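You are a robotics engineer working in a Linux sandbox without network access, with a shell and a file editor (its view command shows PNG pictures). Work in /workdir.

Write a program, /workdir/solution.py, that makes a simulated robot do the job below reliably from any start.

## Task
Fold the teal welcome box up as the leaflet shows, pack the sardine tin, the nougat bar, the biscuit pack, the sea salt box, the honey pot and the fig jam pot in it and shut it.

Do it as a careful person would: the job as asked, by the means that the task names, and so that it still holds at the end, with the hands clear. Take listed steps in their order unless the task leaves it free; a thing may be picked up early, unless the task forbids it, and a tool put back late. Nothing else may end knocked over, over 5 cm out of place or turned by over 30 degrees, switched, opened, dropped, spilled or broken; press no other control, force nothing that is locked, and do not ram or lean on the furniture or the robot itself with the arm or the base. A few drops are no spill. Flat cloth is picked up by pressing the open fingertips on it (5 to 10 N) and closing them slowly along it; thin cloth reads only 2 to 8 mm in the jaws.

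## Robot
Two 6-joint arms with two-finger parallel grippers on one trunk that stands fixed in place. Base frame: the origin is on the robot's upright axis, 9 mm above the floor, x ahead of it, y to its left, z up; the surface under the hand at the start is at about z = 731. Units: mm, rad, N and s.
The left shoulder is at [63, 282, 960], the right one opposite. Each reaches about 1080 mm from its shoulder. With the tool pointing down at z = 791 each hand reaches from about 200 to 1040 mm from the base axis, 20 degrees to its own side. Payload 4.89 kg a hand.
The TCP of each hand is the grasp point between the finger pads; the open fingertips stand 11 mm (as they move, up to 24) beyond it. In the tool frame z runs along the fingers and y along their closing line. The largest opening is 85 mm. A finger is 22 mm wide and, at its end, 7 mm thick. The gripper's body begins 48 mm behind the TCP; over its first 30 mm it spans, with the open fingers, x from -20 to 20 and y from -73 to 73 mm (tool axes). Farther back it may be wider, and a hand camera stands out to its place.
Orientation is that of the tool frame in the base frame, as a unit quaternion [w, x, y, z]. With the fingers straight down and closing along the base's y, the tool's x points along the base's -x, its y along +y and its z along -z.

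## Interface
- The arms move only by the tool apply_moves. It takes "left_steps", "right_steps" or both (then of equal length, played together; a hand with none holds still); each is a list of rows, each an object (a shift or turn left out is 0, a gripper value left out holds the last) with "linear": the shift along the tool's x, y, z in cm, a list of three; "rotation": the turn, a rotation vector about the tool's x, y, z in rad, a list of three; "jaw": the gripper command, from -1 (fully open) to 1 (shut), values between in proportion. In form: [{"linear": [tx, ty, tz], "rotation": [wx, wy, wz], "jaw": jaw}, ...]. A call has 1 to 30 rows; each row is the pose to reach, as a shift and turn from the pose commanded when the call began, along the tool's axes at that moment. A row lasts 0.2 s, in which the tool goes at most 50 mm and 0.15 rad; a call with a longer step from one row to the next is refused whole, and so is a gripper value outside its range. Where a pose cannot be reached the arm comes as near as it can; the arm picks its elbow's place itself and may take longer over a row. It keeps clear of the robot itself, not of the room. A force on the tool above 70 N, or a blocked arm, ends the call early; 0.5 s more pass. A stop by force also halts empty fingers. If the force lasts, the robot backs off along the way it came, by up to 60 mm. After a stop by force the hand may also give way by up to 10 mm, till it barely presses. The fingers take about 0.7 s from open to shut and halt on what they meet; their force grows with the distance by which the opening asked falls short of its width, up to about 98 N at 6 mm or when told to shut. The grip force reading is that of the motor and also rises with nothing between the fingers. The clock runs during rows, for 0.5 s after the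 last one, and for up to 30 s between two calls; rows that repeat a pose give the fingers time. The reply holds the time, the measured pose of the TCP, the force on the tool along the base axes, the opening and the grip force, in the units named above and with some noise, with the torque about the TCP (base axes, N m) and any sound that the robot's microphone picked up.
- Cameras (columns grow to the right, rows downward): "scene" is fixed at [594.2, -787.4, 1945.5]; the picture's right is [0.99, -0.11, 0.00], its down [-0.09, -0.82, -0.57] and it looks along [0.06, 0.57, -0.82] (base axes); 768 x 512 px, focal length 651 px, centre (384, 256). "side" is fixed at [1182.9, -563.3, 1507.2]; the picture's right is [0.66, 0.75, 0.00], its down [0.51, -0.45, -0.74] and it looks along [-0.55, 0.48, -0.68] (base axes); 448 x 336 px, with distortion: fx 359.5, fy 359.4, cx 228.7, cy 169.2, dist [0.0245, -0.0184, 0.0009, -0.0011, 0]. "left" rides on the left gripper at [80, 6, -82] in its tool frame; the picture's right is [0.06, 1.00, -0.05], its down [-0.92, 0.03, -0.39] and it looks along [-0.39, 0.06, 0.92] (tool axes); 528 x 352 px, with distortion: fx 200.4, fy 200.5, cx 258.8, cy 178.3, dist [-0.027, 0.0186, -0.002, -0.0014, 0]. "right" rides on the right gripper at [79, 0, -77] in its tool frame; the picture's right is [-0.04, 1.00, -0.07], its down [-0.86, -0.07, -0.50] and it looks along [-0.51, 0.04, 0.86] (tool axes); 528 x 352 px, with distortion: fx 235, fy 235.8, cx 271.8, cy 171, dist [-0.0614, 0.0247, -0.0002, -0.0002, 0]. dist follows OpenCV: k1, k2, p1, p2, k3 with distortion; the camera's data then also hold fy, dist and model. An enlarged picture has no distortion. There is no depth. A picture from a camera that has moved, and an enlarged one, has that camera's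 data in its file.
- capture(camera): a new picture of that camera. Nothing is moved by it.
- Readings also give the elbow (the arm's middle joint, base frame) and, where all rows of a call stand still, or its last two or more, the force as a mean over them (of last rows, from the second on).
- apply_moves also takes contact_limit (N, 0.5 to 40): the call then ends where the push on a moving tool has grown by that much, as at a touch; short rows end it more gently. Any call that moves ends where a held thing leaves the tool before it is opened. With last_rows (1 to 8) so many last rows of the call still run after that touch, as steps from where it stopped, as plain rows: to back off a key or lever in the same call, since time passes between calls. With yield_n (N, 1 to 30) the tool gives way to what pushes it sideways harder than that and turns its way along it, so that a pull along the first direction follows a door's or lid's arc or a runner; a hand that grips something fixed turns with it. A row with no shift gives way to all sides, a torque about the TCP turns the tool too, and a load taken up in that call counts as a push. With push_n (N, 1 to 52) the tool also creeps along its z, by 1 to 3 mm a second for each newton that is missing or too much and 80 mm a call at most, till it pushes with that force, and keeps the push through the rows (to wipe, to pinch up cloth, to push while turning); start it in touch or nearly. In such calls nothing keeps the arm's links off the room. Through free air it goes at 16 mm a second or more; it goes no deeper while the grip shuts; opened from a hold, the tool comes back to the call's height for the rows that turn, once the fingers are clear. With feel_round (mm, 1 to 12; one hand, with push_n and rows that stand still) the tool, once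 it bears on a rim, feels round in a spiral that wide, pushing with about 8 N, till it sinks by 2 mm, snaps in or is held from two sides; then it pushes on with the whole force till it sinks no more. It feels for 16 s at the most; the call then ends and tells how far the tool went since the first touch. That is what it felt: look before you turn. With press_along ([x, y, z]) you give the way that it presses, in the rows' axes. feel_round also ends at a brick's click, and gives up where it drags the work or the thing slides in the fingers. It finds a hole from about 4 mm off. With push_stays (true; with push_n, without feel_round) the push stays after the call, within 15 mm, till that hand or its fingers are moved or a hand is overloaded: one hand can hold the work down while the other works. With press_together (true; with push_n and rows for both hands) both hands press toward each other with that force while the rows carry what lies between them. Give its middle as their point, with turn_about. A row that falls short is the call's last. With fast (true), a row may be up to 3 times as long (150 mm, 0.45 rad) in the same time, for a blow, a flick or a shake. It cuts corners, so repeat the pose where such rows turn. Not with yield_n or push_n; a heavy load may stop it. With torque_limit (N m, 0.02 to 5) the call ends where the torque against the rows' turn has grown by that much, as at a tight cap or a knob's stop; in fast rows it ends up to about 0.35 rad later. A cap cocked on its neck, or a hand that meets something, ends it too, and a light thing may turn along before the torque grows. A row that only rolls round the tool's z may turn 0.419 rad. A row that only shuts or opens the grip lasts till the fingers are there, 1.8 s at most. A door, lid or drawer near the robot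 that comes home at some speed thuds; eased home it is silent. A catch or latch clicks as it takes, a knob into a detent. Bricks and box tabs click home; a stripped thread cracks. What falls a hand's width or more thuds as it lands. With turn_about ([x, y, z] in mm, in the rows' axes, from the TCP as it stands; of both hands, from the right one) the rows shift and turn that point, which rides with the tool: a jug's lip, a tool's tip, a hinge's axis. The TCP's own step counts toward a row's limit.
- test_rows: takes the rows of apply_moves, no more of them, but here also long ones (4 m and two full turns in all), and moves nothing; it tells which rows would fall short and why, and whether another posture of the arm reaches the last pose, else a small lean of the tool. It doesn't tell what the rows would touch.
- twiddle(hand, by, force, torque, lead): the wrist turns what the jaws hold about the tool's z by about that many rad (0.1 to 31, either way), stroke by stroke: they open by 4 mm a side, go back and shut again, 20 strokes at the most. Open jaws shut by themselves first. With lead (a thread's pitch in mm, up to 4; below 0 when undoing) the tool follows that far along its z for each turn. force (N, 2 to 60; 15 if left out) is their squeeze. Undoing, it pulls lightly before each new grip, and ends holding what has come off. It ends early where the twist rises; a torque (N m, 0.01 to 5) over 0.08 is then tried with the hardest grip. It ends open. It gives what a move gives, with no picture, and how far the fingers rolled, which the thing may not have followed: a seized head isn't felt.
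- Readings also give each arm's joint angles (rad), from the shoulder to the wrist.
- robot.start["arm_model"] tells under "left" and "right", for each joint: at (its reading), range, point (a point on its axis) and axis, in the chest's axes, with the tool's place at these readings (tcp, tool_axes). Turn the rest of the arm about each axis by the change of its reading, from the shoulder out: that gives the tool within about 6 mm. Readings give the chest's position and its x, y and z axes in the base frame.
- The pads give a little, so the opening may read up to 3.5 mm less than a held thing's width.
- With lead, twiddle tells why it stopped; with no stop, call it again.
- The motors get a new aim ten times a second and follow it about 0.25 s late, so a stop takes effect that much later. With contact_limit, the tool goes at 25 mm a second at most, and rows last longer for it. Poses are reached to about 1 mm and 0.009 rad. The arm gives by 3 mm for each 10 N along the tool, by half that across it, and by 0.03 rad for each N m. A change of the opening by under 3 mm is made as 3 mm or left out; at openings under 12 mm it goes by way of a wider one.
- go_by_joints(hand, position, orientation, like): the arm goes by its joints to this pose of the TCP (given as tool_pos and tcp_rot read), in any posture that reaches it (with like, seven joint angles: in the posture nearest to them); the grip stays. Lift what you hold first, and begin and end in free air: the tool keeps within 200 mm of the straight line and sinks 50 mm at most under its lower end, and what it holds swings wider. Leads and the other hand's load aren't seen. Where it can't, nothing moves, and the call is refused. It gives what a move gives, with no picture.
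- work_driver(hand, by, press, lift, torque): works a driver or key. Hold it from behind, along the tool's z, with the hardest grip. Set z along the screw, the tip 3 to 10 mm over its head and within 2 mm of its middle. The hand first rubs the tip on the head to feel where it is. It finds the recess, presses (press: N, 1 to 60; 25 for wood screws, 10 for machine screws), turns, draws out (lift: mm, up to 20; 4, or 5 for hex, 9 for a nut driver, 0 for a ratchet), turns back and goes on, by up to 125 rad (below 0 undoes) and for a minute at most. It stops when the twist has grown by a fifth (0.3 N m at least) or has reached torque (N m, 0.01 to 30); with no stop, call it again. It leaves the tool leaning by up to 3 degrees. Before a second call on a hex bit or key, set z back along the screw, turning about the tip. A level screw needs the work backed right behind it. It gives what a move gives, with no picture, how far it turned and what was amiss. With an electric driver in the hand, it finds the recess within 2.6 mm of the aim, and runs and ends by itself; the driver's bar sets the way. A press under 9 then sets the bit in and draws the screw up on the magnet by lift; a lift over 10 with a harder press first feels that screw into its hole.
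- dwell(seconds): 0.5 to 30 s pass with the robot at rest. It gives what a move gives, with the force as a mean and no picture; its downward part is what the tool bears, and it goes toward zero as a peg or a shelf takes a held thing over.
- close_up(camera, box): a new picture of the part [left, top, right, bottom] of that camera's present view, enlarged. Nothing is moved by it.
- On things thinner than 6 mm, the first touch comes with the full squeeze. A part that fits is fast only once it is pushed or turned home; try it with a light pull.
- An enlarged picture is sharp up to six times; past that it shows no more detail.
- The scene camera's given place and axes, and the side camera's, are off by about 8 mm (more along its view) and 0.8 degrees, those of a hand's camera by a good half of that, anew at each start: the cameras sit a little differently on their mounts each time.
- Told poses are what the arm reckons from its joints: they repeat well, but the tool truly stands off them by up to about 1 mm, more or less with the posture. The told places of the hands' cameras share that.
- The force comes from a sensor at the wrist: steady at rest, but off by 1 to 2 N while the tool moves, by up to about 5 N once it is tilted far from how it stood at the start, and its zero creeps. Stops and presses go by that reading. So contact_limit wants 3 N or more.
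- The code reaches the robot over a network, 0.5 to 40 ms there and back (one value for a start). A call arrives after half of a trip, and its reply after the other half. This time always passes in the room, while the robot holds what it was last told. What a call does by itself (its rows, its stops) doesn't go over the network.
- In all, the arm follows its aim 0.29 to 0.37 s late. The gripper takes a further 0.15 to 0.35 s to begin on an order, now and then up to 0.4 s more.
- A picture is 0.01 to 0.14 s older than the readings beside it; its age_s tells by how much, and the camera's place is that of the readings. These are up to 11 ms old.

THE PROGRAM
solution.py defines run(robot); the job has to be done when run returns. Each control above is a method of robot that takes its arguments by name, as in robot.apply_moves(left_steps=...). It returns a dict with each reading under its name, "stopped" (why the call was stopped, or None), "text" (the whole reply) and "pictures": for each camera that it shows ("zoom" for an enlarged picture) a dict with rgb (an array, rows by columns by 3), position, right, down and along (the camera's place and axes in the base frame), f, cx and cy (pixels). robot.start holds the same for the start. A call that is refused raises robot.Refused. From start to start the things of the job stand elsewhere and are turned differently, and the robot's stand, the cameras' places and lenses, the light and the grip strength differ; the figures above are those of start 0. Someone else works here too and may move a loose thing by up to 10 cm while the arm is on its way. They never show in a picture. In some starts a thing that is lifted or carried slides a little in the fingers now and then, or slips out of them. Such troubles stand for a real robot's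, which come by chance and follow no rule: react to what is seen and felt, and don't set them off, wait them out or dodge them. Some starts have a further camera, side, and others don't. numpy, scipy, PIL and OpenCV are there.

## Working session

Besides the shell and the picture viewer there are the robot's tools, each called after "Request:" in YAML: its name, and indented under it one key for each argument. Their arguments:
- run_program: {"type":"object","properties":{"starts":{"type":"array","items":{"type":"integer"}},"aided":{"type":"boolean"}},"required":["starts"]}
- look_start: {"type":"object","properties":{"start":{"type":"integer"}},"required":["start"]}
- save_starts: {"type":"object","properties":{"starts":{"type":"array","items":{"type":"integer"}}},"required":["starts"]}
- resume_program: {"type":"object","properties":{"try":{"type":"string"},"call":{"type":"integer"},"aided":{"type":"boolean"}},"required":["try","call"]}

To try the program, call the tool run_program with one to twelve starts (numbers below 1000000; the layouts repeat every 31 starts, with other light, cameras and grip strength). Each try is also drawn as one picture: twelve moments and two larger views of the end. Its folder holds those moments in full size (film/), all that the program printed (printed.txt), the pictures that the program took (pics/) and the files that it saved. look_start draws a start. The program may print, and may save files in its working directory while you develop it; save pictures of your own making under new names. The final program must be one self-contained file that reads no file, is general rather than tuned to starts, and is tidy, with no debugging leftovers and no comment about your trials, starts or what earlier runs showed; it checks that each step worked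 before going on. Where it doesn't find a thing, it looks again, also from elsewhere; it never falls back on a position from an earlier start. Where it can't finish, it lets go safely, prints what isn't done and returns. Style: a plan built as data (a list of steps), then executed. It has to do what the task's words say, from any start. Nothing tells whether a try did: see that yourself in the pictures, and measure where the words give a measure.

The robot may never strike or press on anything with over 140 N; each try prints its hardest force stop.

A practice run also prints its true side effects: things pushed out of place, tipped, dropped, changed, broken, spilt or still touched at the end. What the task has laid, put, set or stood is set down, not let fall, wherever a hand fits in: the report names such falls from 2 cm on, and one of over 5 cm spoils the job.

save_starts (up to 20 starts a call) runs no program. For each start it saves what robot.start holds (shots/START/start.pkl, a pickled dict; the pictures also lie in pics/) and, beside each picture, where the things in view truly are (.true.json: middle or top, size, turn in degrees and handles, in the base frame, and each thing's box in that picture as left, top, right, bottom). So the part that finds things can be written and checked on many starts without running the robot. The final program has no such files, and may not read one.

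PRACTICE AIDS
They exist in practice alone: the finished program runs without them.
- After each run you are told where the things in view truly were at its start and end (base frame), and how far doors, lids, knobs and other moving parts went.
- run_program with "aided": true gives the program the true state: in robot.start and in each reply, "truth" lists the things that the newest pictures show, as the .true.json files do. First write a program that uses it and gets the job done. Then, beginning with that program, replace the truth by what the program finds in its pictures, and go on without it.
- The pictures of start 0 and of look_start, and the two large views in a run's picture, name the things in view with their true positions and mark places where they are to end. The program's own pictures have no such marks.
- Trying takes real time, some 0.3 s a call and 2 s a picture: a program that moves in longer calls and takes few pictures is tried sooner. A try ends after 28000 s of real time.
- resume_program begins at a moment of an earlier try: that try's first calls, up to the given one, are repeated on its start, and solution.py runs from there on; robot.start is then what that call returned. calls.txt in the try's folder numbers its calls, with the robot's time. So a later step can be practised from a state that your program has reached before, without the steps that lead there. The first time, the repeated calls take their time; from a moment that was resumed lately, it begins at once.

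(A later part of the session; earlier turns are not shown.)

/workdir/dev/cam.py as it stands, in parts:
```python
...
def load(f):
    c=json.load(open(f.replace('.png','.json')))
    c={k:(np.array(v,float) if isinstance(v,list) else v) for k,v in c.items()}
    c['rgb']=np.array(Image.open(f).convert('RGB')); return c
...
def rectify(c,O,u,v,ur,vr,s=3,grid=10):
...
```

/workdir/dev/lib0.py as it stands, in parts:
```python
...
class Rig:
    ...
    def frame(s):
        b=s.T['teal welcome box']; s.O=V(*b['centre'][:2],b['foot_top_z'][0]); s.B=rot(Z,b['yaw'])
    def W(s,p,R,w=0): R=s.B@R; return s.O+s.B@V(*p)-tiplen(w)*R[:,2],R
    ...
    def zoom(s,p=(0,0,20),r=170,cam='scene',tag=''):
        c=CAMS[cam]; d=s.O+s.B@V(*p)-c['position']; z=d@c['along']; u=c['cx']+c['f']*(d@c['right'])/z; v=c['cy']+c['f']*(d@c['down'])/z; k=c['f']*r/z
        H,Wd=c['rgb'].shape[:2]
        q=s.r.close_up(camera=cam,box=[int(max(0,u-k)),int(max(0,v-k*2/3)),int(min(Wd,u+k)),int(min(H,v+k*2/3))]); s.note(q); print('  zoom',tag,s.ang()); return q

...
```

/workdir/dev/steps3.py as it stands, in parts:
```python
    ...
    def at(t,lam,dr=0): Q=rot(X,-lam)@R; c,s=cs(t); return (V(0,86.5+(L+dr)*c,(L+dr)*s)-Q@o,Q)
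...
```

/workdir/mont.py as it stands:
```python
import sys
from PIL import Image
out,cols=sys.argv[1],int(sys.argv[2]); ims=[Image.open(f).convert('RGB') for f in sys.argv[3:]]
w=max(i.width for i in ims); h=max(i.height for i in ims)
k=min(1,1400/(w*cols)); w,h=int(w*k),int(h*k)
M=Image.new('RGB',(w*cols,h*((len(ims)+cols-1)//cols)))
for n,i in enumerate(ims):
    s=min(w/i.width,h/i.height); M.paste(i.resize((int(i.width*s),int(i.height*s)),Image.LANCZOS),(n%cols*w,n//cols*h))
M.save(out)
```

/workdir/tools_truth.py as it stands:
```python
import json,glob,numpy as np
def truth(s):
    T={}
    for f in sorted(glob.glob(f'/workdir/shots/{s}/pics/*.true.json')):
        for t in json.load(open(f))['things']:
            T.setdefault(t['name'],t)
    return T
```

View /workdir/runs/032_start13/pics/171_zoom.png

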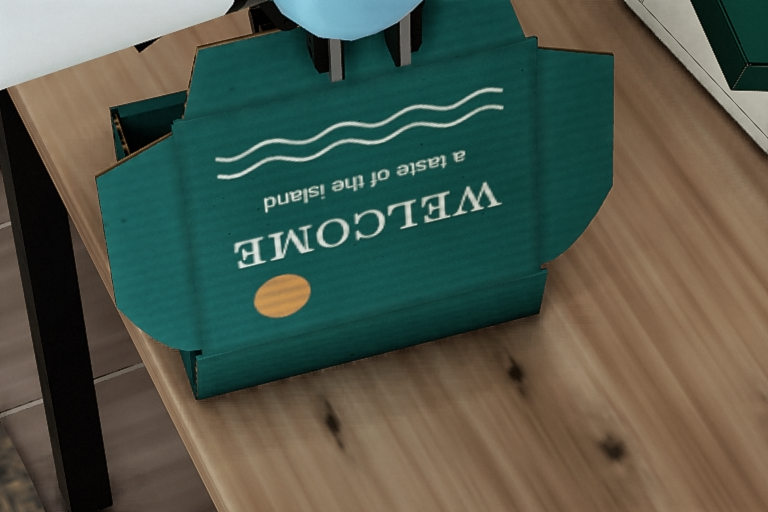

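```bash
cd /workdir; cat > solution.py <<'E'
import numpy as np
def run(robot):
    c=robot.start['pictures']['scene']
    b=[t for t in robot.start['truth'] if t['name']=='teal welcome box'][0]
    print([t['name'] for t in robot.start['truth'] if 'welcome' not in t['name']])
    d=np.array(b['centre'])+[330,0,130]-c['position']; z=d@c['along']; u=c['cx']+c['f']*(d@c['right'])/z; v=c['cy']+c['f']*(d@c['down'])/z; k=c['f']*330/z
    robot.close_up(camera='scene',box=[int(max(0,u-k)),int(max(0,v-k*.85)),int(min(768,u+k)),int(min(512,v+k*.85))])
E
python3 mont.py pics/m0.png 4 shots/{1,2,4,5,6,7,8,9,10,11,12,14}/pics/000_scene.png
```

```text
(no output)
```

View /workdir/pics/m0.png

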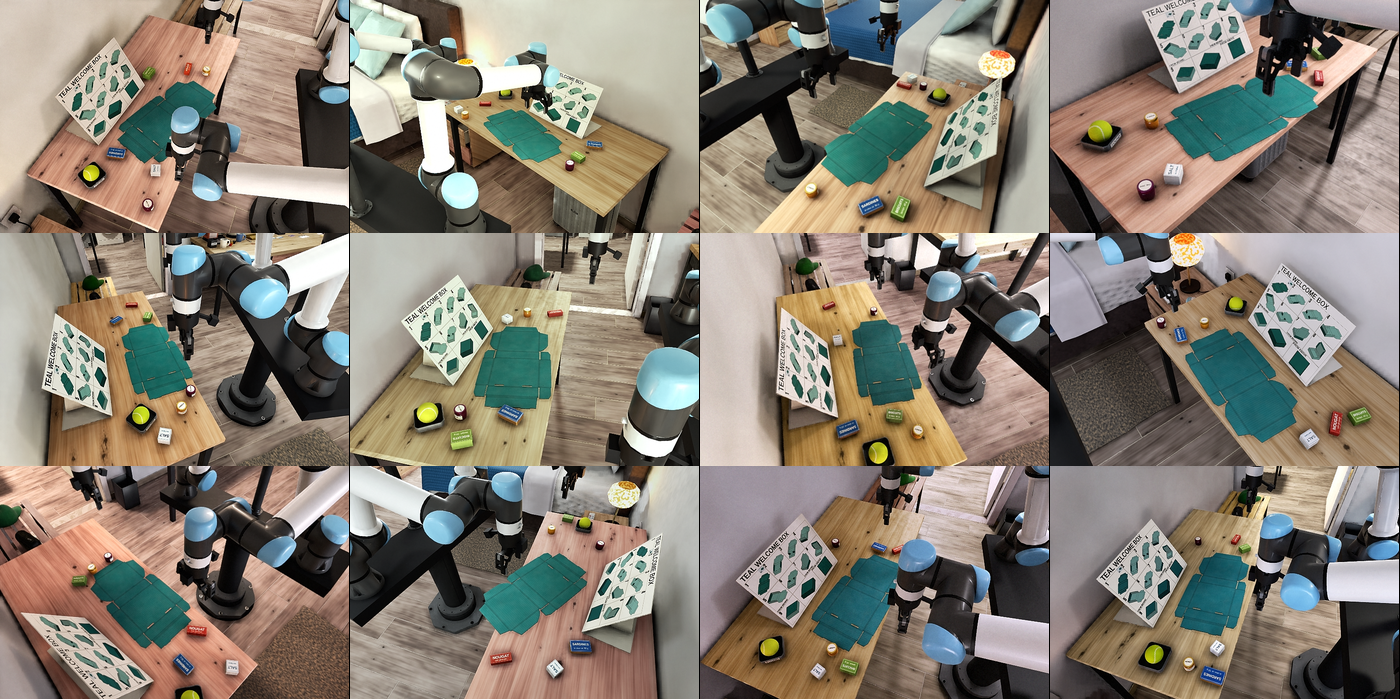

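Request:
run_program:
  starts: [7,9,12,14,1,22]
  aided: true

```text
start 7: the program ran to its end; ended at 0 s after 1 calls; force stops 0; side effects: none; picture: runs/033_start7/film.png
truly, at the start (base frame, mm): teal welcome box middle [767.0, 137.0, 751.0], turned -168.0 degrees; sardine tin middle [714.0, 361.0, 761.0], turned -15.0 degrees; teal welcome box inside top [768.0, 136.0, 752.0], turned -168.0 degrees; nougat bar middle [697.0, -356.0, 761.0], turned 28.0 degrees; biscuit pack middle [828.0, 496.0, 765.0], turned 28.0 degrees; sea salt box middle [921.0, -230.0, 765.0], turned -29.0 degrees; honey pot middle [837.0, -313.0, 769.0], turned 2.0 degrees; fig jam pot middle [877.0, 403.0, 769.0], turned 139.0 degrees; teal welcome box right lid wing middle [704.0, -101.0, 751.0], turned to 0.0 degrees (shut 90.0, open 0.0); teal welcome box right back ear middle [672.0, 4.0, 751.0], turned to 0.0 degrees (shut 90.0, open 0.0); teal welcome box lid flap middle [833.0, -175.0, 751.0], turned to 0.0 degrees (shut 90.0, open 0.0); teal welcome box lid middle [812.0, -75.0, 751.0], turned to 0.0 degrees (shut 90.0, open 0.0); teal welcome box right side middle [649.0, 112.0, 751.0], turned to 0.0 degrees (shut 90.0, open 0.0)
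truly, at the end (base frame, mm): teal welcome box middle [767.0, 137.0, 751.0], turned -168.0 degrees; sardine tin middle [714.0, 361.0, 761.0], turned -15.0 degrees; teal welcome box inside top [768.0, 136.0, 752.0], turned -168.0 degrees; nougat bar middle [697.0, -356.0, 761.0], turned 28.0 degrees; biscuit pack middle [828.0, 496.0, 765.0], turned 28.0 degrees; sea salt box middle [921.0, -230.0, 765.0], turned -29.0 degrees; honey pot middle [837.0, -313.0, 769.0], turned 2.0 degrees; fig jam pot middle [877.0, 403.0, 769.0], turned 139.0 degrees; teal welcome box right lid wing middle [704.0, -101.0, 751.0], turned to 0.0 degrees (shut 90.0, open 0.0); teal welcome box right back ear middle [672.0, 4.0, 751.0], turned to 0.0 degrees (shut 90.0, open 0.0); teal welcome box lid flap middle [833.0, -175.0, 751.0], turned to 0.0 degrees (shut 90.0, open 0.0); teal welcome box lid middle [812.0, -75.0, 751.0], turned to 0.0 degrees (shut 90.0, open 0.0); teal welcome box right side middle [649.0, 112.0, 751.0], turned to 0.0 degrees (shut 90.0, open 0.0)
truly, parts that move: teal welcome box right lid wing turns from 90 (shut) to 0 (open) degrees: 0 at the start, 0 to 0 on the way, 0 at the end; teal welcome box right back ear turns from 90 (shut) to 0 (open) degrees: 0 at the start, 0 to 0 on the way, 0 at the end; teal welcome box lid flap turns from 90 (shut) to 0 (open) degrees: 0 at the start, 0 to 0 on the way, 0 at the end; teal welcome box lid turns from 90 (shut) to 0 (open) degrees: 0 at the start, 0 to 0 on the way, 0 at the end; teal welcome box right side turns from 90 (shut) to 0 (open) degrees: 0 at the start, 0 to 0 on the way, 0 at the end
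['sardine tin', 'nougat bar', 'biscuit pack', 'sea salt box', 'honey pot', 'fig jam pot']

start 9: the program ran to its end; ended at 0 s after 1 calls; force stops 0; side effects: none; picture: runs/033_start9/film.png
truly, at the start (base frame, mm): teal welcome box middle [772.0, 17.0, 740.0], turned 175.0 degrees; sardine tin middle [690.0, 272.0, 749.0], turned 71.0 degrees; teal welcome box inside top [772.0, 15.0, 741.0], turned 175.0 degrees; nougat bar middle [921.0, -416.0, 749.0], turned 34.0 degrees; biscuit pack middle [1007.0, -448.0, 753.0], turned -17.0 degrees; sea salt box middle [799.0, -402.0, 756.0], turned 175.0 degrees; honey pot middle [813.0, 264.0, 758.0], turned 157.0 degrees; fig jam pot middle [655.0, 383.0, 758.0], turned 93.0 degrees; teal welcome box right front ear middle [662.0, 140.0, 740.0], turned to -0.0 degrees (shut 90.0, open 0.0); teal welcome box inner wall middle [787.0, 183.0, 740.0], turned to -0.0 degrees (shut 90.0, open 0.0); teal welcome box wall top middle [784.0, 155.0, 740.0], turned to -0.0 degrees (shut 90.0, open 0.0); teal welcome box front wall middle [782.0, 128.0, 740.0], turned to -0.0 degrees (shut 90.0, open 0.0); teal welcome box right side middle [651.0, 28.0, 740.0], turned to 0.0 degrees (shut 90.0, open 0.0); teal welcome box right back ear middle [641.0, -82.0, 740.0], turned to 0.0 degrees (shut 90.0, open 0.0); teal welcome box left front ear middle [903.0, 118.0, 740.0], turned to -0.0 degrees (shut 90.0, open 0.0); teal welcome box back wall middle [762.0, -94.0, 740.0], turned to -0.0 degrees (shut 90.0, open 0.0)
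truly, at the end (base frame, mm): teal welcome box middle [772.0, 17.0, 740.0], turned 175.0 degrees; sardine tin middle [690.0, 272.0, 749.0], turned 71.0 degrees; teal welcome box inside top [772.0, 15.0, 741.0], turned 175.0 degrees; nougat bar middle [921.0, -416.0, 749.0], turned 34.0 degrees; biscuit pack middle [1007.0, -448.0, 753.0], turned -17.0 degrees; sea salt box middle [799.0, -402.0, 756.0], turned 175.0 degrees; honey pot middle [813.0, 264.0, 758.0], turned 157.0 degrees; fig jam pot middle [655.0, 383.0, 758.0], turned 93.0 degrees; teal welcome box right front ear middle [662.0, 140.0, 740.0], turned to -0.0 degrees (shut 90.0, open 0.0); teal welcome box inner wall middle [787.0, 183.0, 740.0], turned to -0.0 degrees (shut 90.0, open 0.0); teal welcome box wall top middle [784.0, 155.0, 740.0], turned to -0.0 degrees (shut 90.0, open 0.0); teal welcome box front wall middle [782.0, 128.0, 740.0], turned to -0.0 degrees (shut 90.0, open 0.0); teal welcome box right side middle [651.0, 28.0, 740.0], turned to 0.0 degrees (shut 90.0, open 0.0); teal welcome box right back ear middle [641.0, -82.0, 740.0], turned to 0.0 degrees (shut 90.0, open 0.0); teal welcome box left front ear middle [903.0, 118.0, 740.0], turned to -0.0 degrees (shut 90.0, open 0.0); teal welcome box back wall middle [762.0, -94.0, 740.0], turned to -0.0 degrees (shut 90.0, open 0.0)
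truly, parts that move: teal welcome box right front ear turns from 90 (shut) to 0 (open) degrees: -0 at the start, -0 to -0 on the way, -0 at the end; teal welcome box inner wall turns from 90 (shut) to 0 (open) degrees: -0 at the start, -0 to -0 on the way, -0 at the end; teal welcome box wall top turns from 90 (shut) to 0 (open) degrees: -0 at the start, -0 to -0 on the way, -0 at the end; teal welcome box front wall turns from 90 (shut) to 0 (open) degrees: -0 at the start, -0 to -0 on the way, -0 at the end; teal welcome box right side turns from 90 (shut) to 0 (open) degrees: 0 at the start, 0 to 0 on the way, 0 at the end; teal welcome box right back ear turns from 90 (shut) to 0 (open) degrees: 0 at the start, 0 to 0 on the way, 0 at the end; teal welcome box left front ear turns from 90 (shut) to 0 (open) degrees: -0 at the start, -0 to -0 on the way, -0 at the end; teal welcome box back wall turns from 90 (shut) to 0 (open) degrees: -0 at the start, -0 to -0 on the way, -0 at the end
['sardine tin', 'nougat bar', 'biscuit pack', 'sea salt box', 'honey pot', 'fig jam pot']

start 12: the program ran to its end; ended at 0 s after 1 calls; force stops 0; side effects: none; picture: runs/033_start12/film.png
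truly, at the start (base frame, mm): teal welcome box middle [787.0, 23.0, 745.0], turned 163.0 degrees; sardine tin middle [740.0, -367.0, 755.0], turned -17.0 degrees; teal welcome box inside top [787.0, 22.0, 746.0], turned 163.0 degrees; nougat bar middle [630.0, -375.0, 755.0], turned -140.0 degrees; biscuit pack middle [736.0, 294.0, 759.0], turned -6.0 degrees; sea salt box middle [847.0, 332.0, 760.0], turned -23.0 degrees; honey pot middle [821.0, 241.0, 762.0], turned 21.0 degrees; fig jam pot middle [986.0, -350.0, 762.0], turned -27.0 degrees; teal welcome box lid flap middle [693.0, -281.0, 745.0], turned to 0.0 degrees (shut 90.0, open 0.0); teal welcome box right front ear middle [705.0, 167.0, 745.0], turned to -0.0 degrees (shut 90.0, open 0.0); teal welcome box lid middle [723.0, -184.0, 745.0], turned to 0.0 degrees (shut 90.0, open 0.0); teal welcome box right side middle [672.0, 59.0, 745.0], turned to 0.0 degrees (shut 90.0, open 0.0); teal welcome box left lid wing middle [828.0, -220.0, 745.0], turned to 0.0 degrees (shut 90.0, open 0.0); teal welcome box right lid wing middle [616.0, -154.0, 745.0], turned to 0.0 degrees (shut 90.0, open 0.0); teal welcome box right back ear middle [639.0, -46.0, 745.0], turned to 0.0 degrees (shut 90.0, open 0.0); teal welcome box back wall middle [754.0, -83.0, 745.0], turned to -0.0 degrees (shut 90.0, open 0.0)
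truly, at the end (base frame, mm): teal welcome box middle [787.0, 23.0, 745.0], turned 163.0 degrees; sardine tin middle [740.0, -367.0, 755.0], turned -17.0 degrees; teal welcome box inside top [787.0, 22.0, 746.0], turned 163.0 degrees; nougat bar middle [630.0, -375.0, 755.0], turned -140.0 degrees; biscuit pack middle [736.0, 294.0, 759.0], turned -6.0 degrees; sea salt box middle [847.0, 332.0, 760.0], turned -23.0 degrees; honey pot middle [821.0, 241.0, 762.0], turned 21.0 degrees; fig jam pot middle [986.0, -350.0, 762.0], turned -27.0 degrees; teal welcome box lid flap middle [693.0, -281.0, 745.0], turned to 0.0 degrees (shut 90.0, open 0.0); teal welcome box right front ear middle [705.0, 167.0, 745.0], turned to -0.0 degrees (shut 90.0, open 0.0); teal welcome box lid middle [723.0, -184.0, 745.0], turned to 0.0 degrees (shut 90.0, open 0.0); teal welcome box right side middle [672.0, 59.0, 745.0], turned to 0.0 degrees (shut 90.0, open 0.0); teal welcome box left lid wing middle [828.0, -220.0, 745.0], turned to 0.0 degrees (shut 90.0, open 0.0); teal welcome box right lid wing middle [616.0, -154.0, 745.0], turned to 0.0 degrees (shut 90.0, open 0.0); teal welcome box right back ear middle [639.0, -46.0, 745.0], turned to 0.0 degrees (shut 90.0, open 0.0); teal welcome box back wall middle [754.0, -83.0, 745.0], turned to -0.0 degrees (shut 90.0, open 0.0)
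truly, parts that move: teal welcome box lid flap turns from 90 (shut) to 0 (open) degrees: 0 at the start, 0 to 0 on the way, 0 at the end; teal welcome box right front ear turns from 90 (shut) to 0 (open) degrees: -0 at the start, -0 to -0 on the way, -0 at the end; teal welcome box lid turns from 90 (shut) to 0 (open) degrees: 0 at the start, 0 to 0 on the way, 0 at the end; teal welcome box right side turns from 90 (shut) to 0 (open) degrees: 0 at the start, 0 to 0 on the way, 0 at the end; teal welcome box left lid wing turns from 90 (shut) to 0 (open) degrees: 0 at the start, 0 to 0 on the way, 0 at the end; teal welcome box right lid wing turns from 90 (shut) to 0 (open) degrees: 0 at the start, 0 to 0 on the way, 0 at the end; teal welcome box right back ear turns from 90 (shut) to 0 (open) degrees: 0 at the start, 0 to 0 on the way, 0 at the end; teal welcome box back wall turns from 90 (shut) to 0 (open) degrees: -0 at the start, -0 to -0 on the way, -0 at the end
['sardine tin', 'nougat bar', 'biscuit pack', 'sea salt box', 'honey pot', 'fig jam pot']

start 14: the program ran to its end; ended at 0 s after 1 calls; force stops 0; side effects: none; picture: runs/033_start14/film.png
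truly, at the start (base frame, mm): teal welcome box middle [749.0, 105.0, 749.0], turned -176.0 degrees; sardine tin middle [617.0, 453.0, 759.0], turned 1.0 degrees; teal welcome box inside top [749.0, 103.0, 751.0], turned -176.0 degrees; nougat bar middle [774.0, -381.0, 758.0], turned 84.0 degrees; biscuit pack middle [697.0, -303.0, 763.0], turned -132.0 degrees; sea salt box middle [637.0, 350.0, 763.0], turned 73.0 degrees; honey pot middle [715.0, 443.0, 767.0], turned -165.0 degrees; fig jam pot middle [987.0, -278.0, 767.0], turned 8.0 degrees; teal welcome box right front ear middle [620.0, 207.0, 749.0], turned to -0.0 degrees (shut 90.0, open 0.0); teal welcome box right side middle [628.0, 95.0, 749.0], turned to 0.0 degrees (shut 90.0, open 0.0); teal welcome box lid flap middle [774.0, -213.0, 749.0], turned to 0.0 degrees (shut 90.0, open 0.0); teal welcome box wall top middle [738.0, 244.0, 749.0], turned to -0.0 degrees (shut 90.0, open 0.0); teal welcome box inner wall middle [736.0, 271.0, 749.0], turned to -0.0 degrees (shut 90.0, open 0.0); teal welcome box front wall middle [741.0, 216.0, 749.0], turned to -0.0 degrees (shut 90.0, open 0.0); teal welcome box right lid wing middle [656.0, -124.0, 749.0], turned to 0.0 degrees (shut 90.0, open 0.0); teal welcome box lid middle [766.0, -112.0, 749.0], turned to 0.0 degrees (shut 90.0, open 0.0)
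truly, at the end (base frame, mm): teal welcome box middle [749.0, 105.0, 749.0], turned -176.0 degrees; sardine tin middle [617.0, 453.0, 759.0], turned 1.0 degrees; teal welcome box inside top [749.0, 103.0, 751.0], turned -176.0 degrees; nougat bar middle [774.0, -381.0, 758.0], turned 84.0 degrees; biscuit pack middle [697.0, -303.0, 763.0], turned -132.0 degrees; sea salt box middle [637.0, 350.0, 763.0], turned 73.0 degrees; honey pot middle [715.0, 443.0, 767.0], turned -165.0 degrees; fig jam pot middle [987.0, -278.0, 767.0], turned 8.0 degrees; teal welcome box right front ear middle [620.0, 207.0, 749.0], turned to -0.0 degrees (shut 90.0, open 0.0); teal welcome box right side middle [628.0, 95.0, 749.0], turned to 0.0 degrees (shut 90.0, open 0.0); teal welcome box lid flap middle [774.0, -213.0, 749.0], turned to 0.0 degrees (shut 90.0, open 0.0); teal welcome box wall top middle [738.0, 244.0, 749.0], turned to -0.0 degrees (shut 90.0, open 0.0); teal welcome box inner wall middle [736.0, 271.0, 749.0], turned to -0.0 degrees (shut 90.0, open 0.0); teal welcome box front wall middle [741.0, 216.0, 749.0], turned to -0.0 degrees (shut 90.0, open 0.0); teal welcome box right lid wing middle [656.0, -124.0, 749.0], turned to 0.0 degrees (shut 90.0, open 0.0); teal welcome box lid middle [766.0, -112.0, 749.0], turned to 0.0 degrees (shut 90.0, open 0.0)
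truly, parts that move: teal welcome box right front ear turns from 90 (shut) to 0 (open) degrees: -0 at the start, -0 to -0 on the way, -0 at the end; teal welcome box right side turns from 90 (shut) to 0 (open) degrees: 0 at the start, 0 to 0 on the way, 0 at the end; teal welcome box lid flap turns from 90 (shut) to 0 (open) degrees: 0 at the start, 0 to 0 on the way, 0 at the end; teal welcome box wall top turns from 90 (shut) to 0 (open) degrees: -0 at the start, -0 to -0 on the way, -0 at the end; teal welcome box inner wall turns from 90 (shut) to 0 (open) degrees: -0 at the start, -0 to -0 on the way, -0 at the end; teal welcome box front wall turns from 90 (shut) to 0 (open) degrees: -0 at the start, -0 to -0 on the way, -0 at the end; teal welcome box right lid wing turns from 90 (shut) to 0 (open) degrees: 0 at the start, 0 to 0 on the way, 0 at the end; teal welcome box lid turns from 90 (shut) to 0 (open) degrees: 0 at the start, 0 to 0 on the way, 0 at the end
['sardine tin', 'nougat bar', 'biscuit pack', 'sea salt box', 'honey pot', 'fig jam pot']

start 1: the program ran to its end; ended at 0 s after 1 calls; force stops 0; side effects: none; picture: runs/033_start1/film.png
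truly, at the start (base frame, mm): teal welcome box middle [829.0, -92.0, 733.0], turned 148.0 degrees; sardine tin middle [986.0, 96.0, 743.0], turned 2.0 degrees; teal welcome box inside top [828.0, -93.0, 735.0], turned 148.0 degrees; nougat bar middle [752.0, -493.0, 744.0], turned -93.0 degrees; biscuit pack middle [956.0, -416.0, 748.0], turned -106.0 degrees; sea salt box middle [795.0, 147.0, 748.0], turned -81.0 degrees; honey pot middle [650.0, -486.0, 751.0], turned 134.0 degrees; fig jam pot middle [793.0, 305.0, 751.0], turned -52.0 degrees; teal welcome box right front ear middle [787.0, 68.0, 733.0], turned to -0.0 degrees (shut 90.0, open 0.0); teal welcome box lid flap middle [658.0, -361.0, 733.0], turned to 0.0 degrees (shut 90.0, open 0.0); teal welcome box right side middle [726.0, -27.0, 733.0], turned to 0.0 degrees (shut 90.0, open 0.0); teal welcome box lid middle [713.0, -275.0, 733.0], turned to 0.0 degrees (shut 90.0, open 0.0); teal welcome box left lid wing middle [805.0, -337.0, 733.0], turned to 0.0 degrees (shut 90.0, open 0.0); teal welcome box right lid wing middle [617.0, -219.0, 733.0], turned to 0.0 degrees (shut 90.0, open 0.0); teal welcome box inner wall middle [918.0, 49.0, 733.0], turned to -0.0 degrees (shut 90.0, open 0.0); teal welcome box wall top middle [903.0, 26.0, 733.0], turned to -0.0 degrees (shut 90.0, open 0.0)
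truly, at the end (base frame, mm): teal welcome box middle [829.0, -92.0, 733.0], turned 148.0 degrees; sardine tin middle [986.0, 96.0, 743.0], turned 2.0 degrees; teal welcome box inside top [828.0, -93.0, 735.0], turned 148.0 degrees; nougat bar middle [752.0, -493.0, 744.0], turned -93.0 degrees; biscuit pack middle [956.0, -416.0, 748.0], turned -106.0 degrees; sea salt box middle [795.0, 147.0, 748.0], turned -81.0 degrees; honey pot middle [650.0, -486.0, 751.0], turned 134.0 degrees; fig jam pot middle [793.0, 305.0, 751.0], turned -52.0 degrees; teal welcome box right front ear middle [787.0, 68.0, 733.0], turned to -0.0 degrees (shut 90.0, open 0.0); teal welcome box lid flap middle [658.0, -361.0, 733.0], turned to 0.0 degrees (shut 90.0, open 0.0); teal welcome box right side middle [726.0, -27.0, 733.0], turned to 0.0 degrees (shut 90.0, open 0.0); teal welcome box lid middle [713.0, -275.0, 733.0], turned to 0.0 degrees (shut 90.0, open 0.0); teal welcome box left lid wing middle [805.0, -337.0, 733.0], turned to 0.0 degrees (shut 90.0, open 0.0); teal welcome box right lid wing middle [617.0, -219.0, 733.0], turned to 0.0 degrees (shut 90.0, open 0.0); teal welcome box inner wall middle [918.0, 49.0, 733.0], turned to -0.0 degrees (shut 90.0, open 0.0); teal welcome box wall top middle [903.0, 26.0, 733.0], turned to -0.0 degrees (shut 90.0, open 0.0)
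truly, parts that move: teal welcome box right front ear turns from 90 (shut) to 0 (open) degrees: -0 at the start, -0 to -0 on the way, -0 at the end; teal welcome box lid flap turns from 90 (shut) to 0 (open) degrees: 0 at the start, 0 to 0 on the way, 0 at the end; teal welcome box right side turns from 90 (shut) to 0 (open) degrees: 0 at the start, 0 to 0 on the way, 0 at the end; teal welcome box lid turns from 90 (shut) to 0 (open) degrees: 0 at the start, 0 to 0 on the way, 0 at the end; teal welcome box left lid wing turns from 90 (shut) to 0 (open) degrees: 0 at the start, 0 to 0 on the way, 0 at the end; teal welcome box right lid wing turns from 90 (shut) to 0 (open) degrees: 0 at the start, 0 to 0 on the way, 0 at the end; teal welcome box inner wall turns from 90 (shut) to 0 (open) degrees: -0 at the start, -0 to -0 on the way, -0 at the end; teal welcome box wall top turns from 90 (shut) to 0 (open) degrees: -0 at the start, -0 to -0 on the way, -0 at the end
['sardine tin', 'nougat bar', 'biscuit pack', 'sea salt box', 'honey pot', 'fig jam pot']

start 22: the program ran to its end; ended at 0 s after 1 calls; force stops 0; side effects: none; picture: runs/033_start22/film.png
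truly, at the start (base frame, mm): teal welcome box middle [816.0, -71.0, 744.0], turned 154.0 degrees; sardine tin middle [879.0, -403.0, 753.0], turned -174.0 degrees; teal welcome box inside top [815.0, -72.0, 745.0], turned 154.0 degrees; nougat bar middle [862.0, 201.0, 754.0], turned -107.0 degrees; biscuit pack middle [846.0, -617.0, 757.0], turned 32.0 degrees; sea salt box middle [753.0, 232.0, 760.0], turned 8.0 degrees; honey pot middle [831.0, 361.0, 761.0], turned 23.0 degrees; fig jam pot middle [772.0, -512.0, 761.0], turned -26.0 degrees; teal welcome box lid flap middle [678.0, -358.0, 744.0], turned to 0.0 degrees (shut 90.0, open 0.0); teal welcome box right lid wing middle [621.0, -221.0, 744.0], turned to 0.0 degrees (shut 90.0, open 0.0); teal welcome box lid middle [722.0, -266.0, 744.0], turned to 0.0 degrees (shut 90.0, open 0.0); teal welcome box left lid wing middle [821.0, -317.0, 744.0], turned to 0.0 degrees (shut 90.0, open 0.0); teal welcome box back wall middle [768.0, -171.0, 744.0], turned to -0.0 degrees (shut 90.0, open 0.0); teal welcome box right back ear middle [659.0, -118.0, 744.0], turned to 0.0 degrees (shut 90.0, open 0.0); teal welcome box left back ear middle [877.0, -223.0, 744.0], turned to 0.0 degrees (shut 90.0, open 0.0)
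truly, at the end (base frame, mm): teal welcome box middle [816.0, -71.0, 744.0], turned 154.0 degrees; sardine tin middle [879.0, -403.0, 753.0], turned -174.0 degrees; teal welcome box inside top [815.0, -72.0, 745.0], turned 154.0 degrees; nougat bar middle [862.0, 201.0, 754.0], turned -107.0 degrees; biscuit pack middle [846.0, -617.0, 757.0], turned 32.0 degrees; sea salt box middle [753.0, 232.0, 760.0], turned 8.0 degrees; honey pot middle [831.0, 361.0, 761.0], turned 23.0 degrees; fig jam pot middle [772.0, -512.0, 761.0], turned -26.0 degrees; teal welcome box lid flap middle [678.0, -358.0, 744.0], turned to 0.0 degrees (shut 90.0, open 0.0); teal welcome box right lid wing middle [621.0, -221.0, 744.0], turned to 0.0 degrees (shut 90.0, open 0.0); teal welcome box lid middle [722.0, -266.0, 744.0], turned to 0.0 degrees (shut 90.0, open 0.0); teal welcome box left lid wing middle [821.0, -317.0, 744.0], turned to 0.0 degrees (shut 90.0, open 0.0); teal welcome box back wall middle [768.0, -171.0, 744.0], turned to -0.0 degrees (shut 90.0, open 0.0); teal welcome box right back ear middle [659.0, -118.0, 744.0], turned to 0.0 degrees (shut 90.0, open 0.0); teal welcome box left back ear middle [877.0, -223.0, 744.0], turned to 0.0 degrees (shut 90.0, open 0.0)
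truly, parts that move: teal welcome box lid flap turns from 90 (shut) to 0 (open) degrees: 0 at the start, 0 to 0 on the way, 0 at the end; teal welcome box right lid wing turns from 90 (shut) to 0 (open) degrees: 0 at the start, 0 to 0 on the way, 0 at the end; teal welcome box lid turns from 90 (shut) to 0 (open) degrees: 0 at the start, 0 to 0 on the way, 0 at the end; teal welcome box left lid wing turns from 90 (shut) to 0 (open) degrees: 0 at the start, 0 to 0 on the way, 0 at the end; teal welcome box back wall turns from 90 (shut) to 0 (open) degrees: -0 at the start, -0 to -0 on the way, -0 at the end; teal welcome box right back ear turns from 90 (shut) to 0 (open) degrees: 0 at the start, 0 to 0 on the way, 0 at the end; teal welcome box left back ear turns from 90 (shut) to 0 (open) degrees: 0 at the start, 0 to 0 on the way, 0 at the end
['sardine tin', 'nougat bar', 'biscuit pack', 'sea salt box', 'honey pot', 'fig jam pot']
```

```bash
cd /workdir; python3 mont.py pics/m0.png 3 runs/033_*/pics/*zoom.png; cat mont.py
```

```text
import sys
from PIL import Image
out,cols=sys.argv[1],int(sys.argv[2]); ims=[Image.open(f).convert('RGB') for f in sys.argv[3:]]
w=max(i.width for i in ims); h=max(i.height for i in ims)
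k=min(1,1400/(w*cols)); w,h=int(w*k),int(h*k)
M=Image.new('RGB',(w*cols,h*((len(ims)+cols-1)//cols)))
for n,i in enumerate(ims):
    s=min(w/i.width,h/i.height); M.paste(i.resize((int(i.width*s),int(i.height*s)),Image.LANCZOS),(n%cols*w,n//cols*h))
M.save(out)
```

View /workdir/pics/m0.png

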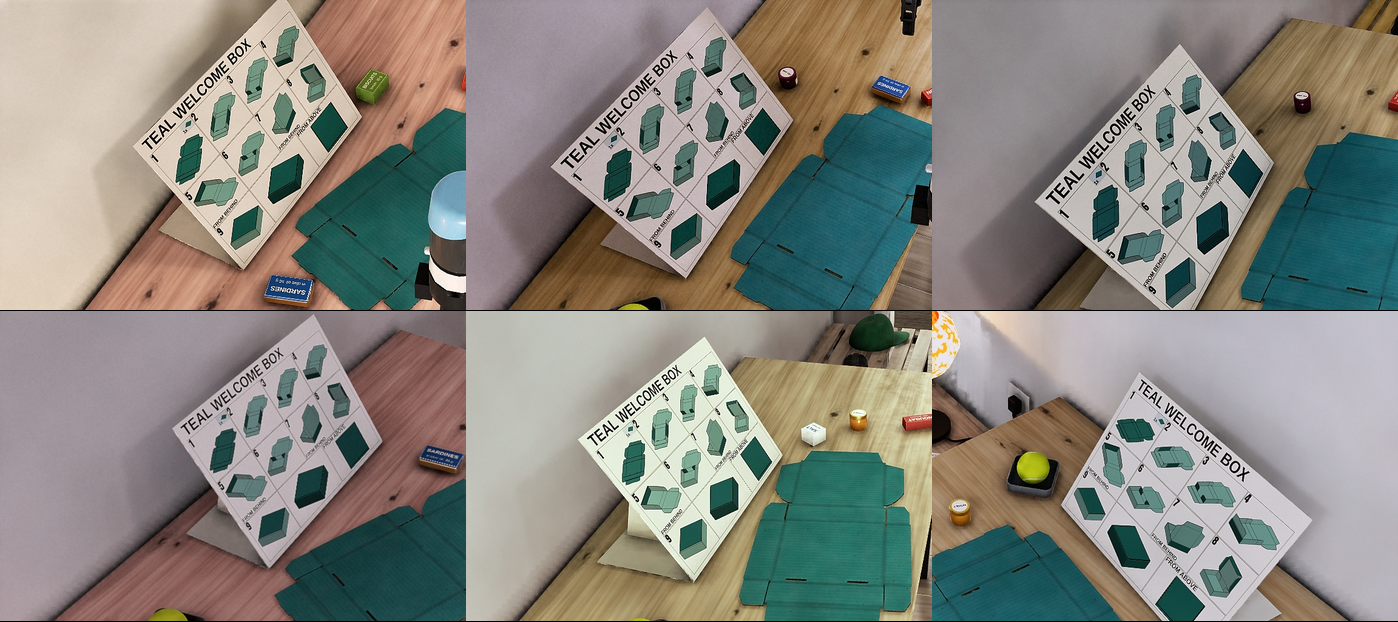

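```bash
cd /workdir; python3 - <<'E'
import cv2,numpy as np
im=cv2.imread('runs/033_start12/pics/001_zoom.png') if __import__('os').path.exists('runs/033_start12/pics/001_zoom.png') else None
import glob
f=glob.glob('runs/033_start12/pics/*zoom.png')[0]; im=cv2.imread(f); print(im.shape)
k=im.shape[1]/466
src=np.float32([[551-466,167],[708-466,8],[793-466,120],[685-466,278]])*k
H=cv2.getPerspectiveTransform(src,np.float32([[0,0],[1100,0],[1100,850],[0,850]]))
cv2.imwrite('pics/a.png',cv2.warpPerspective(im,H,(1100,850),flags=cv2.INTER_CUBIC))
E
```

```text
(512, 768, 3)
```

View /workdir/pics/a.png

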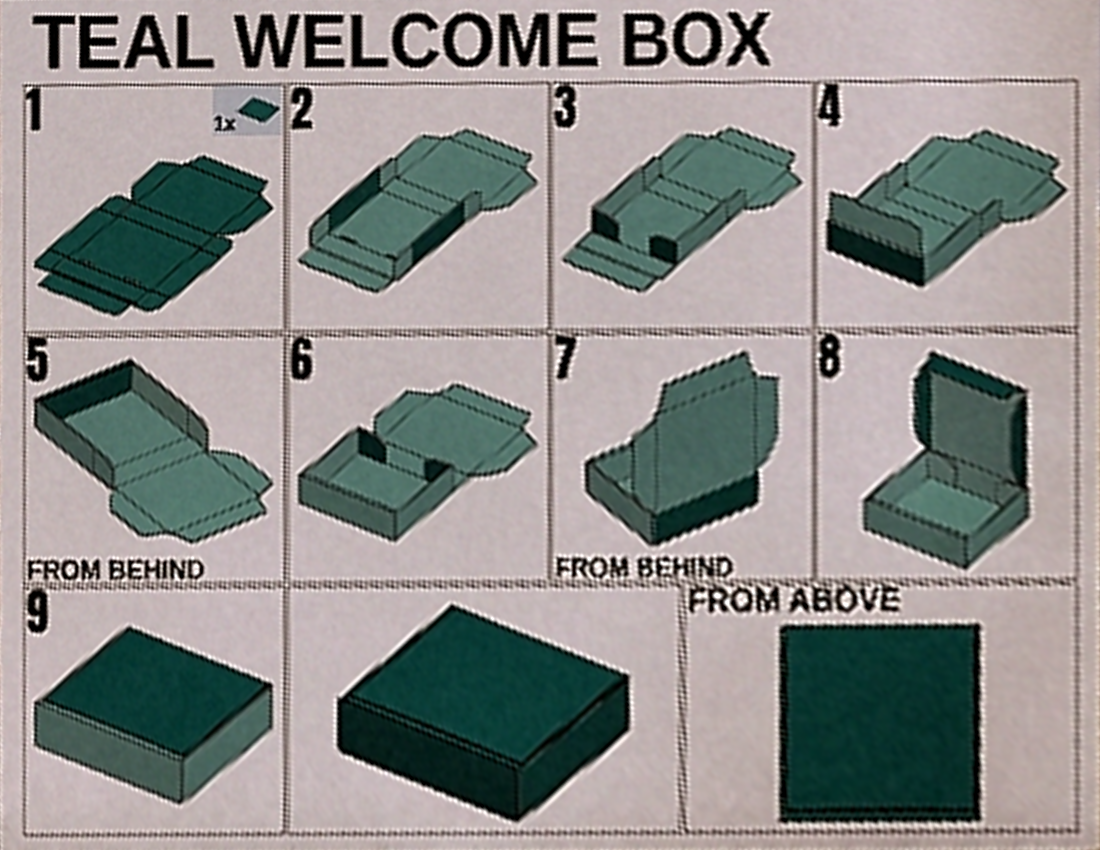

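```bash
cd /workdir
python3 - <<'E'
import pickle,numpy as np
np.set_printoptions(precision=3,suppress=True)
s=pickle.load(open('shots/13/start.pkl','rb'))
for h in('left','right'):
    m=s['arm_model'][h]
    for k,v in m.items():
        if isinstance(v,list) and isinstance(v[0],dict):
            for j in v: print(j)
        else: print(k,v)
print([k for k in s['arm_model']]); print({k:v for k,v in s.items() if k not in('pictures','arm_model','text')})
from tools_truth import *
for i in range(31):
    T=truth(i); b=T['teal welcome box']; a=np.radians(b['yaw']); B=np.array([[np.cos(a),-np.sin(a)],[np.sin(a),np.cos(a)]]); O=np.array(b['centre'][:2])
    d=lambda p,h:np.linalg.norm(O+B@p-[60,420*h])
    print(i,O,b['yaw']%360,'far L %.0f R %.0f'%(d([-164,-55],1),d([-164,55],-1)),'front L %.0f'%d([0,-207],1),'flap R %.0f'%d([0,356],-1),'items',[int(min(np.linalg.norm(np.array(T[n]['centre'][:2])-[60,420*h]) for h in(1,-1))) for n in T if 'welcome' not in n and 'ball' not in n])
E
```

```text
at [0.07906, 0.31678, 0.0, 1.42768, 1.74515, 1.57097, 0.07889]
range [[-2.96706, 2.96706], [-1.65806, 1.95477], [0.0, 0.0], [0.03491, 2.86234], [-1.15192, 4.76475], [-2.96706, 2.96706], [-3.05433, 3.05433]]
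point [[60.0, 420.0, 0.0], [49.1, 282.4, 0.0], [49.1, 282.4, 0.0], [191.5, 402.6, 403.8], [576.3, 372.1, 336.1], [566.3, 245.5, 336.1], [666.1, 237.6, 236.1]]
axis [[0.0, 0.0, -1.0], [0.0789, 0.9969, 0.0], [0.0, 0.0, 0.0], [0.0789, 0.9969, 0.0], [-0.0789, -0.9969, 0.0], [0.9969, -0.0789, 0.0006], [-0.0006, -0.0001, 1.0]]
slides [False, False, False, False, False, False, False]
tcp [666.2, 237.6, 94.1]
tool_axes [[-1.0, 0.0002, -0.0006], [0.0002, 1.0, 0.0001], [0.0006, 0.0001, -1.0]]
at [-0.87982, -0.31556, 0.0, 2.02842, 1.71287, 1.5708, -0.87965]
range [[-2.96706, 2.96706], [-1.65806, 1.95477], [0.0, 0.0], [0.03491, 2.86234], [-1.15192, 4.76475], [-2.96706, 2.96706], [-3.05433, 3.05433]]
point [[60.0, -420.0, 0.0], [166.3, -332.0, 0.0], [166.3, -332.0, 0.0], [-18.7, -313.9, 404.0], [228.7, -612.9, 348.5], [326.5, -532.0, 348.5], [390.2, -609.0, 248.6]]
axis [[0.0, 0.0, 1.0], [0.7706, 0.6374, 0.0], [0.0, 0.0, 0.0], [0.7706, 0.6374, 0.0], [-0.7706, -0.6374, 0.0], [-0.6374, 0.7706, -0.0001], [0.0, -0.0001, -1.0]]
slides [False, False, False, False, False, False, False]
tcp [390.2, -609.1, 106.5]
tool_axes [[-1.0, 0.0001, 0.0], [0.0001, 1.0, -0.0001], [0.0, -0.0001, -1.0]]
['left', 'right']
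{'stopped': None, 't': 0.0, 'left_tool_pos': [666.1, 237.5, 1054.3], 'left_tcp_rot': [0.0, 0.0, 1.0, 0.0], 'left_wrist_force': [0.0, 0.0, 0.0], 'left_torque': [0.0, 0.0, 0.0], 'left_width': 85.2, 'left_grasp_force': 0.0, 'left_joint angles': [0.079, 0.318, 0.0, 1.428, 1.745, 1.571, 0.079], 'left_elbow': [192.2, 403.1, 1364.0], 'right_tool_pos': [390.0, -609.2, 1066.4], 'right_tcp_rot': [0.0, 0.0, 1.0, 0.0], 'right_wrist_force': [0.0, 0.0, 0.0], 'right_torque': [0.0, 0.0, 0.0], 'right_width': 85.2, 'right_grasp_force': 0.0, 'right_joint angles': [-0.88, -0.316, 0.0, 2.028, 1.712, 1.571, -0.88], 'right_elbow': [-19.1, -314.2, 1364.0], 'chest position': [0.0, -0.1, 960.0], 'chest axes': [[1.0, -0.0002, 0.0], [0.0002, 1.0, 0.0], [0.0, 0.0, 1.0]]}
0 [733. 115.] 213.0 far L 799 R 1020 front L 575 flap R 899 items [611, 722, 690, 540, 599, 805]
1 [829. -92.] 148.0 far L 1088 R 900 front L 941 flap R 581 items [981, 695, 896, 784, 593, 741]
2 [ 808. -146.] 156.0 far L 1089 R 889 front L 914 flap R 605 items [836, 899, 688, 726, 718, 601]
3 [773.  15.] 176.0 far L 952 R 947 front L 754 flap R 693 items [675, 625, 569, 814, 577, 688]
4 [764.  84.] 171.0 far L 927 R 956 front L 748 flap R 666 items [849, 604, 942, 619, 643, 703]
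5 [798.  41.] 169.0 far L 977 R 965 front L 797 flap R 679 items [752, 644, 740, 678, 905, 679]
6 [718. 176.] 194.0 far L 818 R 1014 front L 609 flap R 785 items [915, 802, 718, 662, 571, 521]
7 [767. 137.] 192.0 far L 878 R 1030 front L 669 flap R 808 items [656, 640, 771, 881, 784, 817]
8 [766.  94.] 165.0 far L 934 R 948 front L 770 flap R 637 items [978, 822, 789, 901, 735, 605]
9 [772.  17.] 175.0 far L 952 R 945 front L 756 flap R 686 items [647, 861, 947, 739, 768, 596]
10 [760.   6.] 180.0 far L 936 R 940 front L 730 flap R 703 items [784, 657, 846, 656, 760, 655]
11 [718.  46.] 161.0 far L 912 R 873 front L 747 flap R 557 items [942, 679, 572, 870, 517, 805]
12 [787.  23.] 163.0 far L 982 R 933 front L 812 flap R 631 items [682, 571, 687, 791, 781, 928]
13 [711.  33.] 183.0 far L 874 R 913 front L 665 flap R 677 items [1004, 704, 721, 905, 646, 574]
14 [749. 105.] 184.0 far L 884 R 983 front L 683 flap R 734 items [557, 715, 647, 581, 655, 937]
15 [795.  68.] 186.0 far L 935 R 1010 front L 728 flap R 784 items [645, 617, 812, 629, 607, 652]
16 [ 736. -135.] 176.0 far L 986 R 864 front L 773 flap R 655 items [549, 803, 698, 637, 639, 773]
17 [778. 126.] 184.0 far L 907 R 1018 front L 709 flap R 767 items [841, 675, 767, 797, 619, 756]
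18 [778. 162.] 160.0 far L 929 R 976 front L 791 flap R 646 items [813, 670, 810, 674, 617, 634]
19 [816. -23.] 178.0 far L 1002 R 978 front L 799 flap R 745 items [694, 795, 911, 724, 1027, 853]
20 [779. 130.] 194.0 far L 887 R 1040 front L 675 flap R 831 items [736, 746, 580, 928, 1054, 731]
21 [785.  39.] 150.0 far L 986 R 902 front L 853 flap R 567 items [804, 819, 605, 721, 628, 813]
22 [816. -71.] 154.0 far L 1060 R 908 front L 900 flap R 601 items [819, 831, 810, 718, 773, 717]
23 [792.  16.] 191.0 far L 938 R 994 front L 721 flap R 805 items [598, 708, 926, 865, 517, 616]
24 [814. 162.] 176.0 far L 946 R 1049 front L 770 flap R 764 items [753, 770, 682, 841, 652, 862]
25 [707.  32.] 184.0 far L 869 R 911 front L 658 flap R 679 items [702, 717, 737, 1026, 581, 943]
26 [768. 155.] 193.0 far L 873 R 1042 front L 664 flap R 820 items [555, 668, 765, 657, 500, 657]
27 [ 730. -182.] 159.0 far L 1040 R 814 front L 849 flap R 551 items [802, 756, 685, 844, 743, 554]
28 [757. 243.] 172.0 far L 879 R 1034 front L 726 flap R 718 items [842, 763, 676, 615, 558, 685]
29 [826. -82.] 136.0 far L 1087 R 866 front L 976 flap R 525 items [690, 614, 773, 816, 1004, 727]
30 [778. -50.] 175.0 far L 985 R 927 front L 782 flap R 687 items [740, 718, 705, 875, 946, 635]
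```

```bash
cd /workdir; cat > dev/top.py <<'E'
import sys,pickle,numpy as np,cv2
sys.path.insert(0,'/workdir'); sys.path.insert(0,'/workdir/dev')
from cam import *; from tools_truth import *
def top(i,s=.3):
    c=pickle.load(open(f'/workdir/shots/{i}/start.pkl','rb'))['pictures']['scene']; c={k:(np.array(v) if isinstance(v,list) else v) for k,v in c.items()}
    z=truth(i)['teal welcome box']['foot_top_z'][0]
    im=rectify(c,np.array([0,0,z]),np.array([0,-1.,0]),np.array([-1.,0,0]),(-750,800),(-1250,-400),s,0).copy()
    for h in(1,-1): cv2.circle(im,(int((750-420*h)*s),int((1250-60)*s)),int(910*s),(255,0,0) if h>0 else (0,0,255),1)
    cv2.putText(im,str(i),(3,20),0,.7,(255,255,0),2); return im
if __name__=='__main__':
    L=[top(int(a)) for a in sys.argv[1:]]
    Image.fromarray(np.vstack([np.hstack(L[i:i+3]) for i in range(0,len(L),3)])).save('/workdir/pics/a.png')
E
python3 dev/top.py 1 2 22 29 27 19 5 24 3 21 0 23
```

```text
(no output)
```

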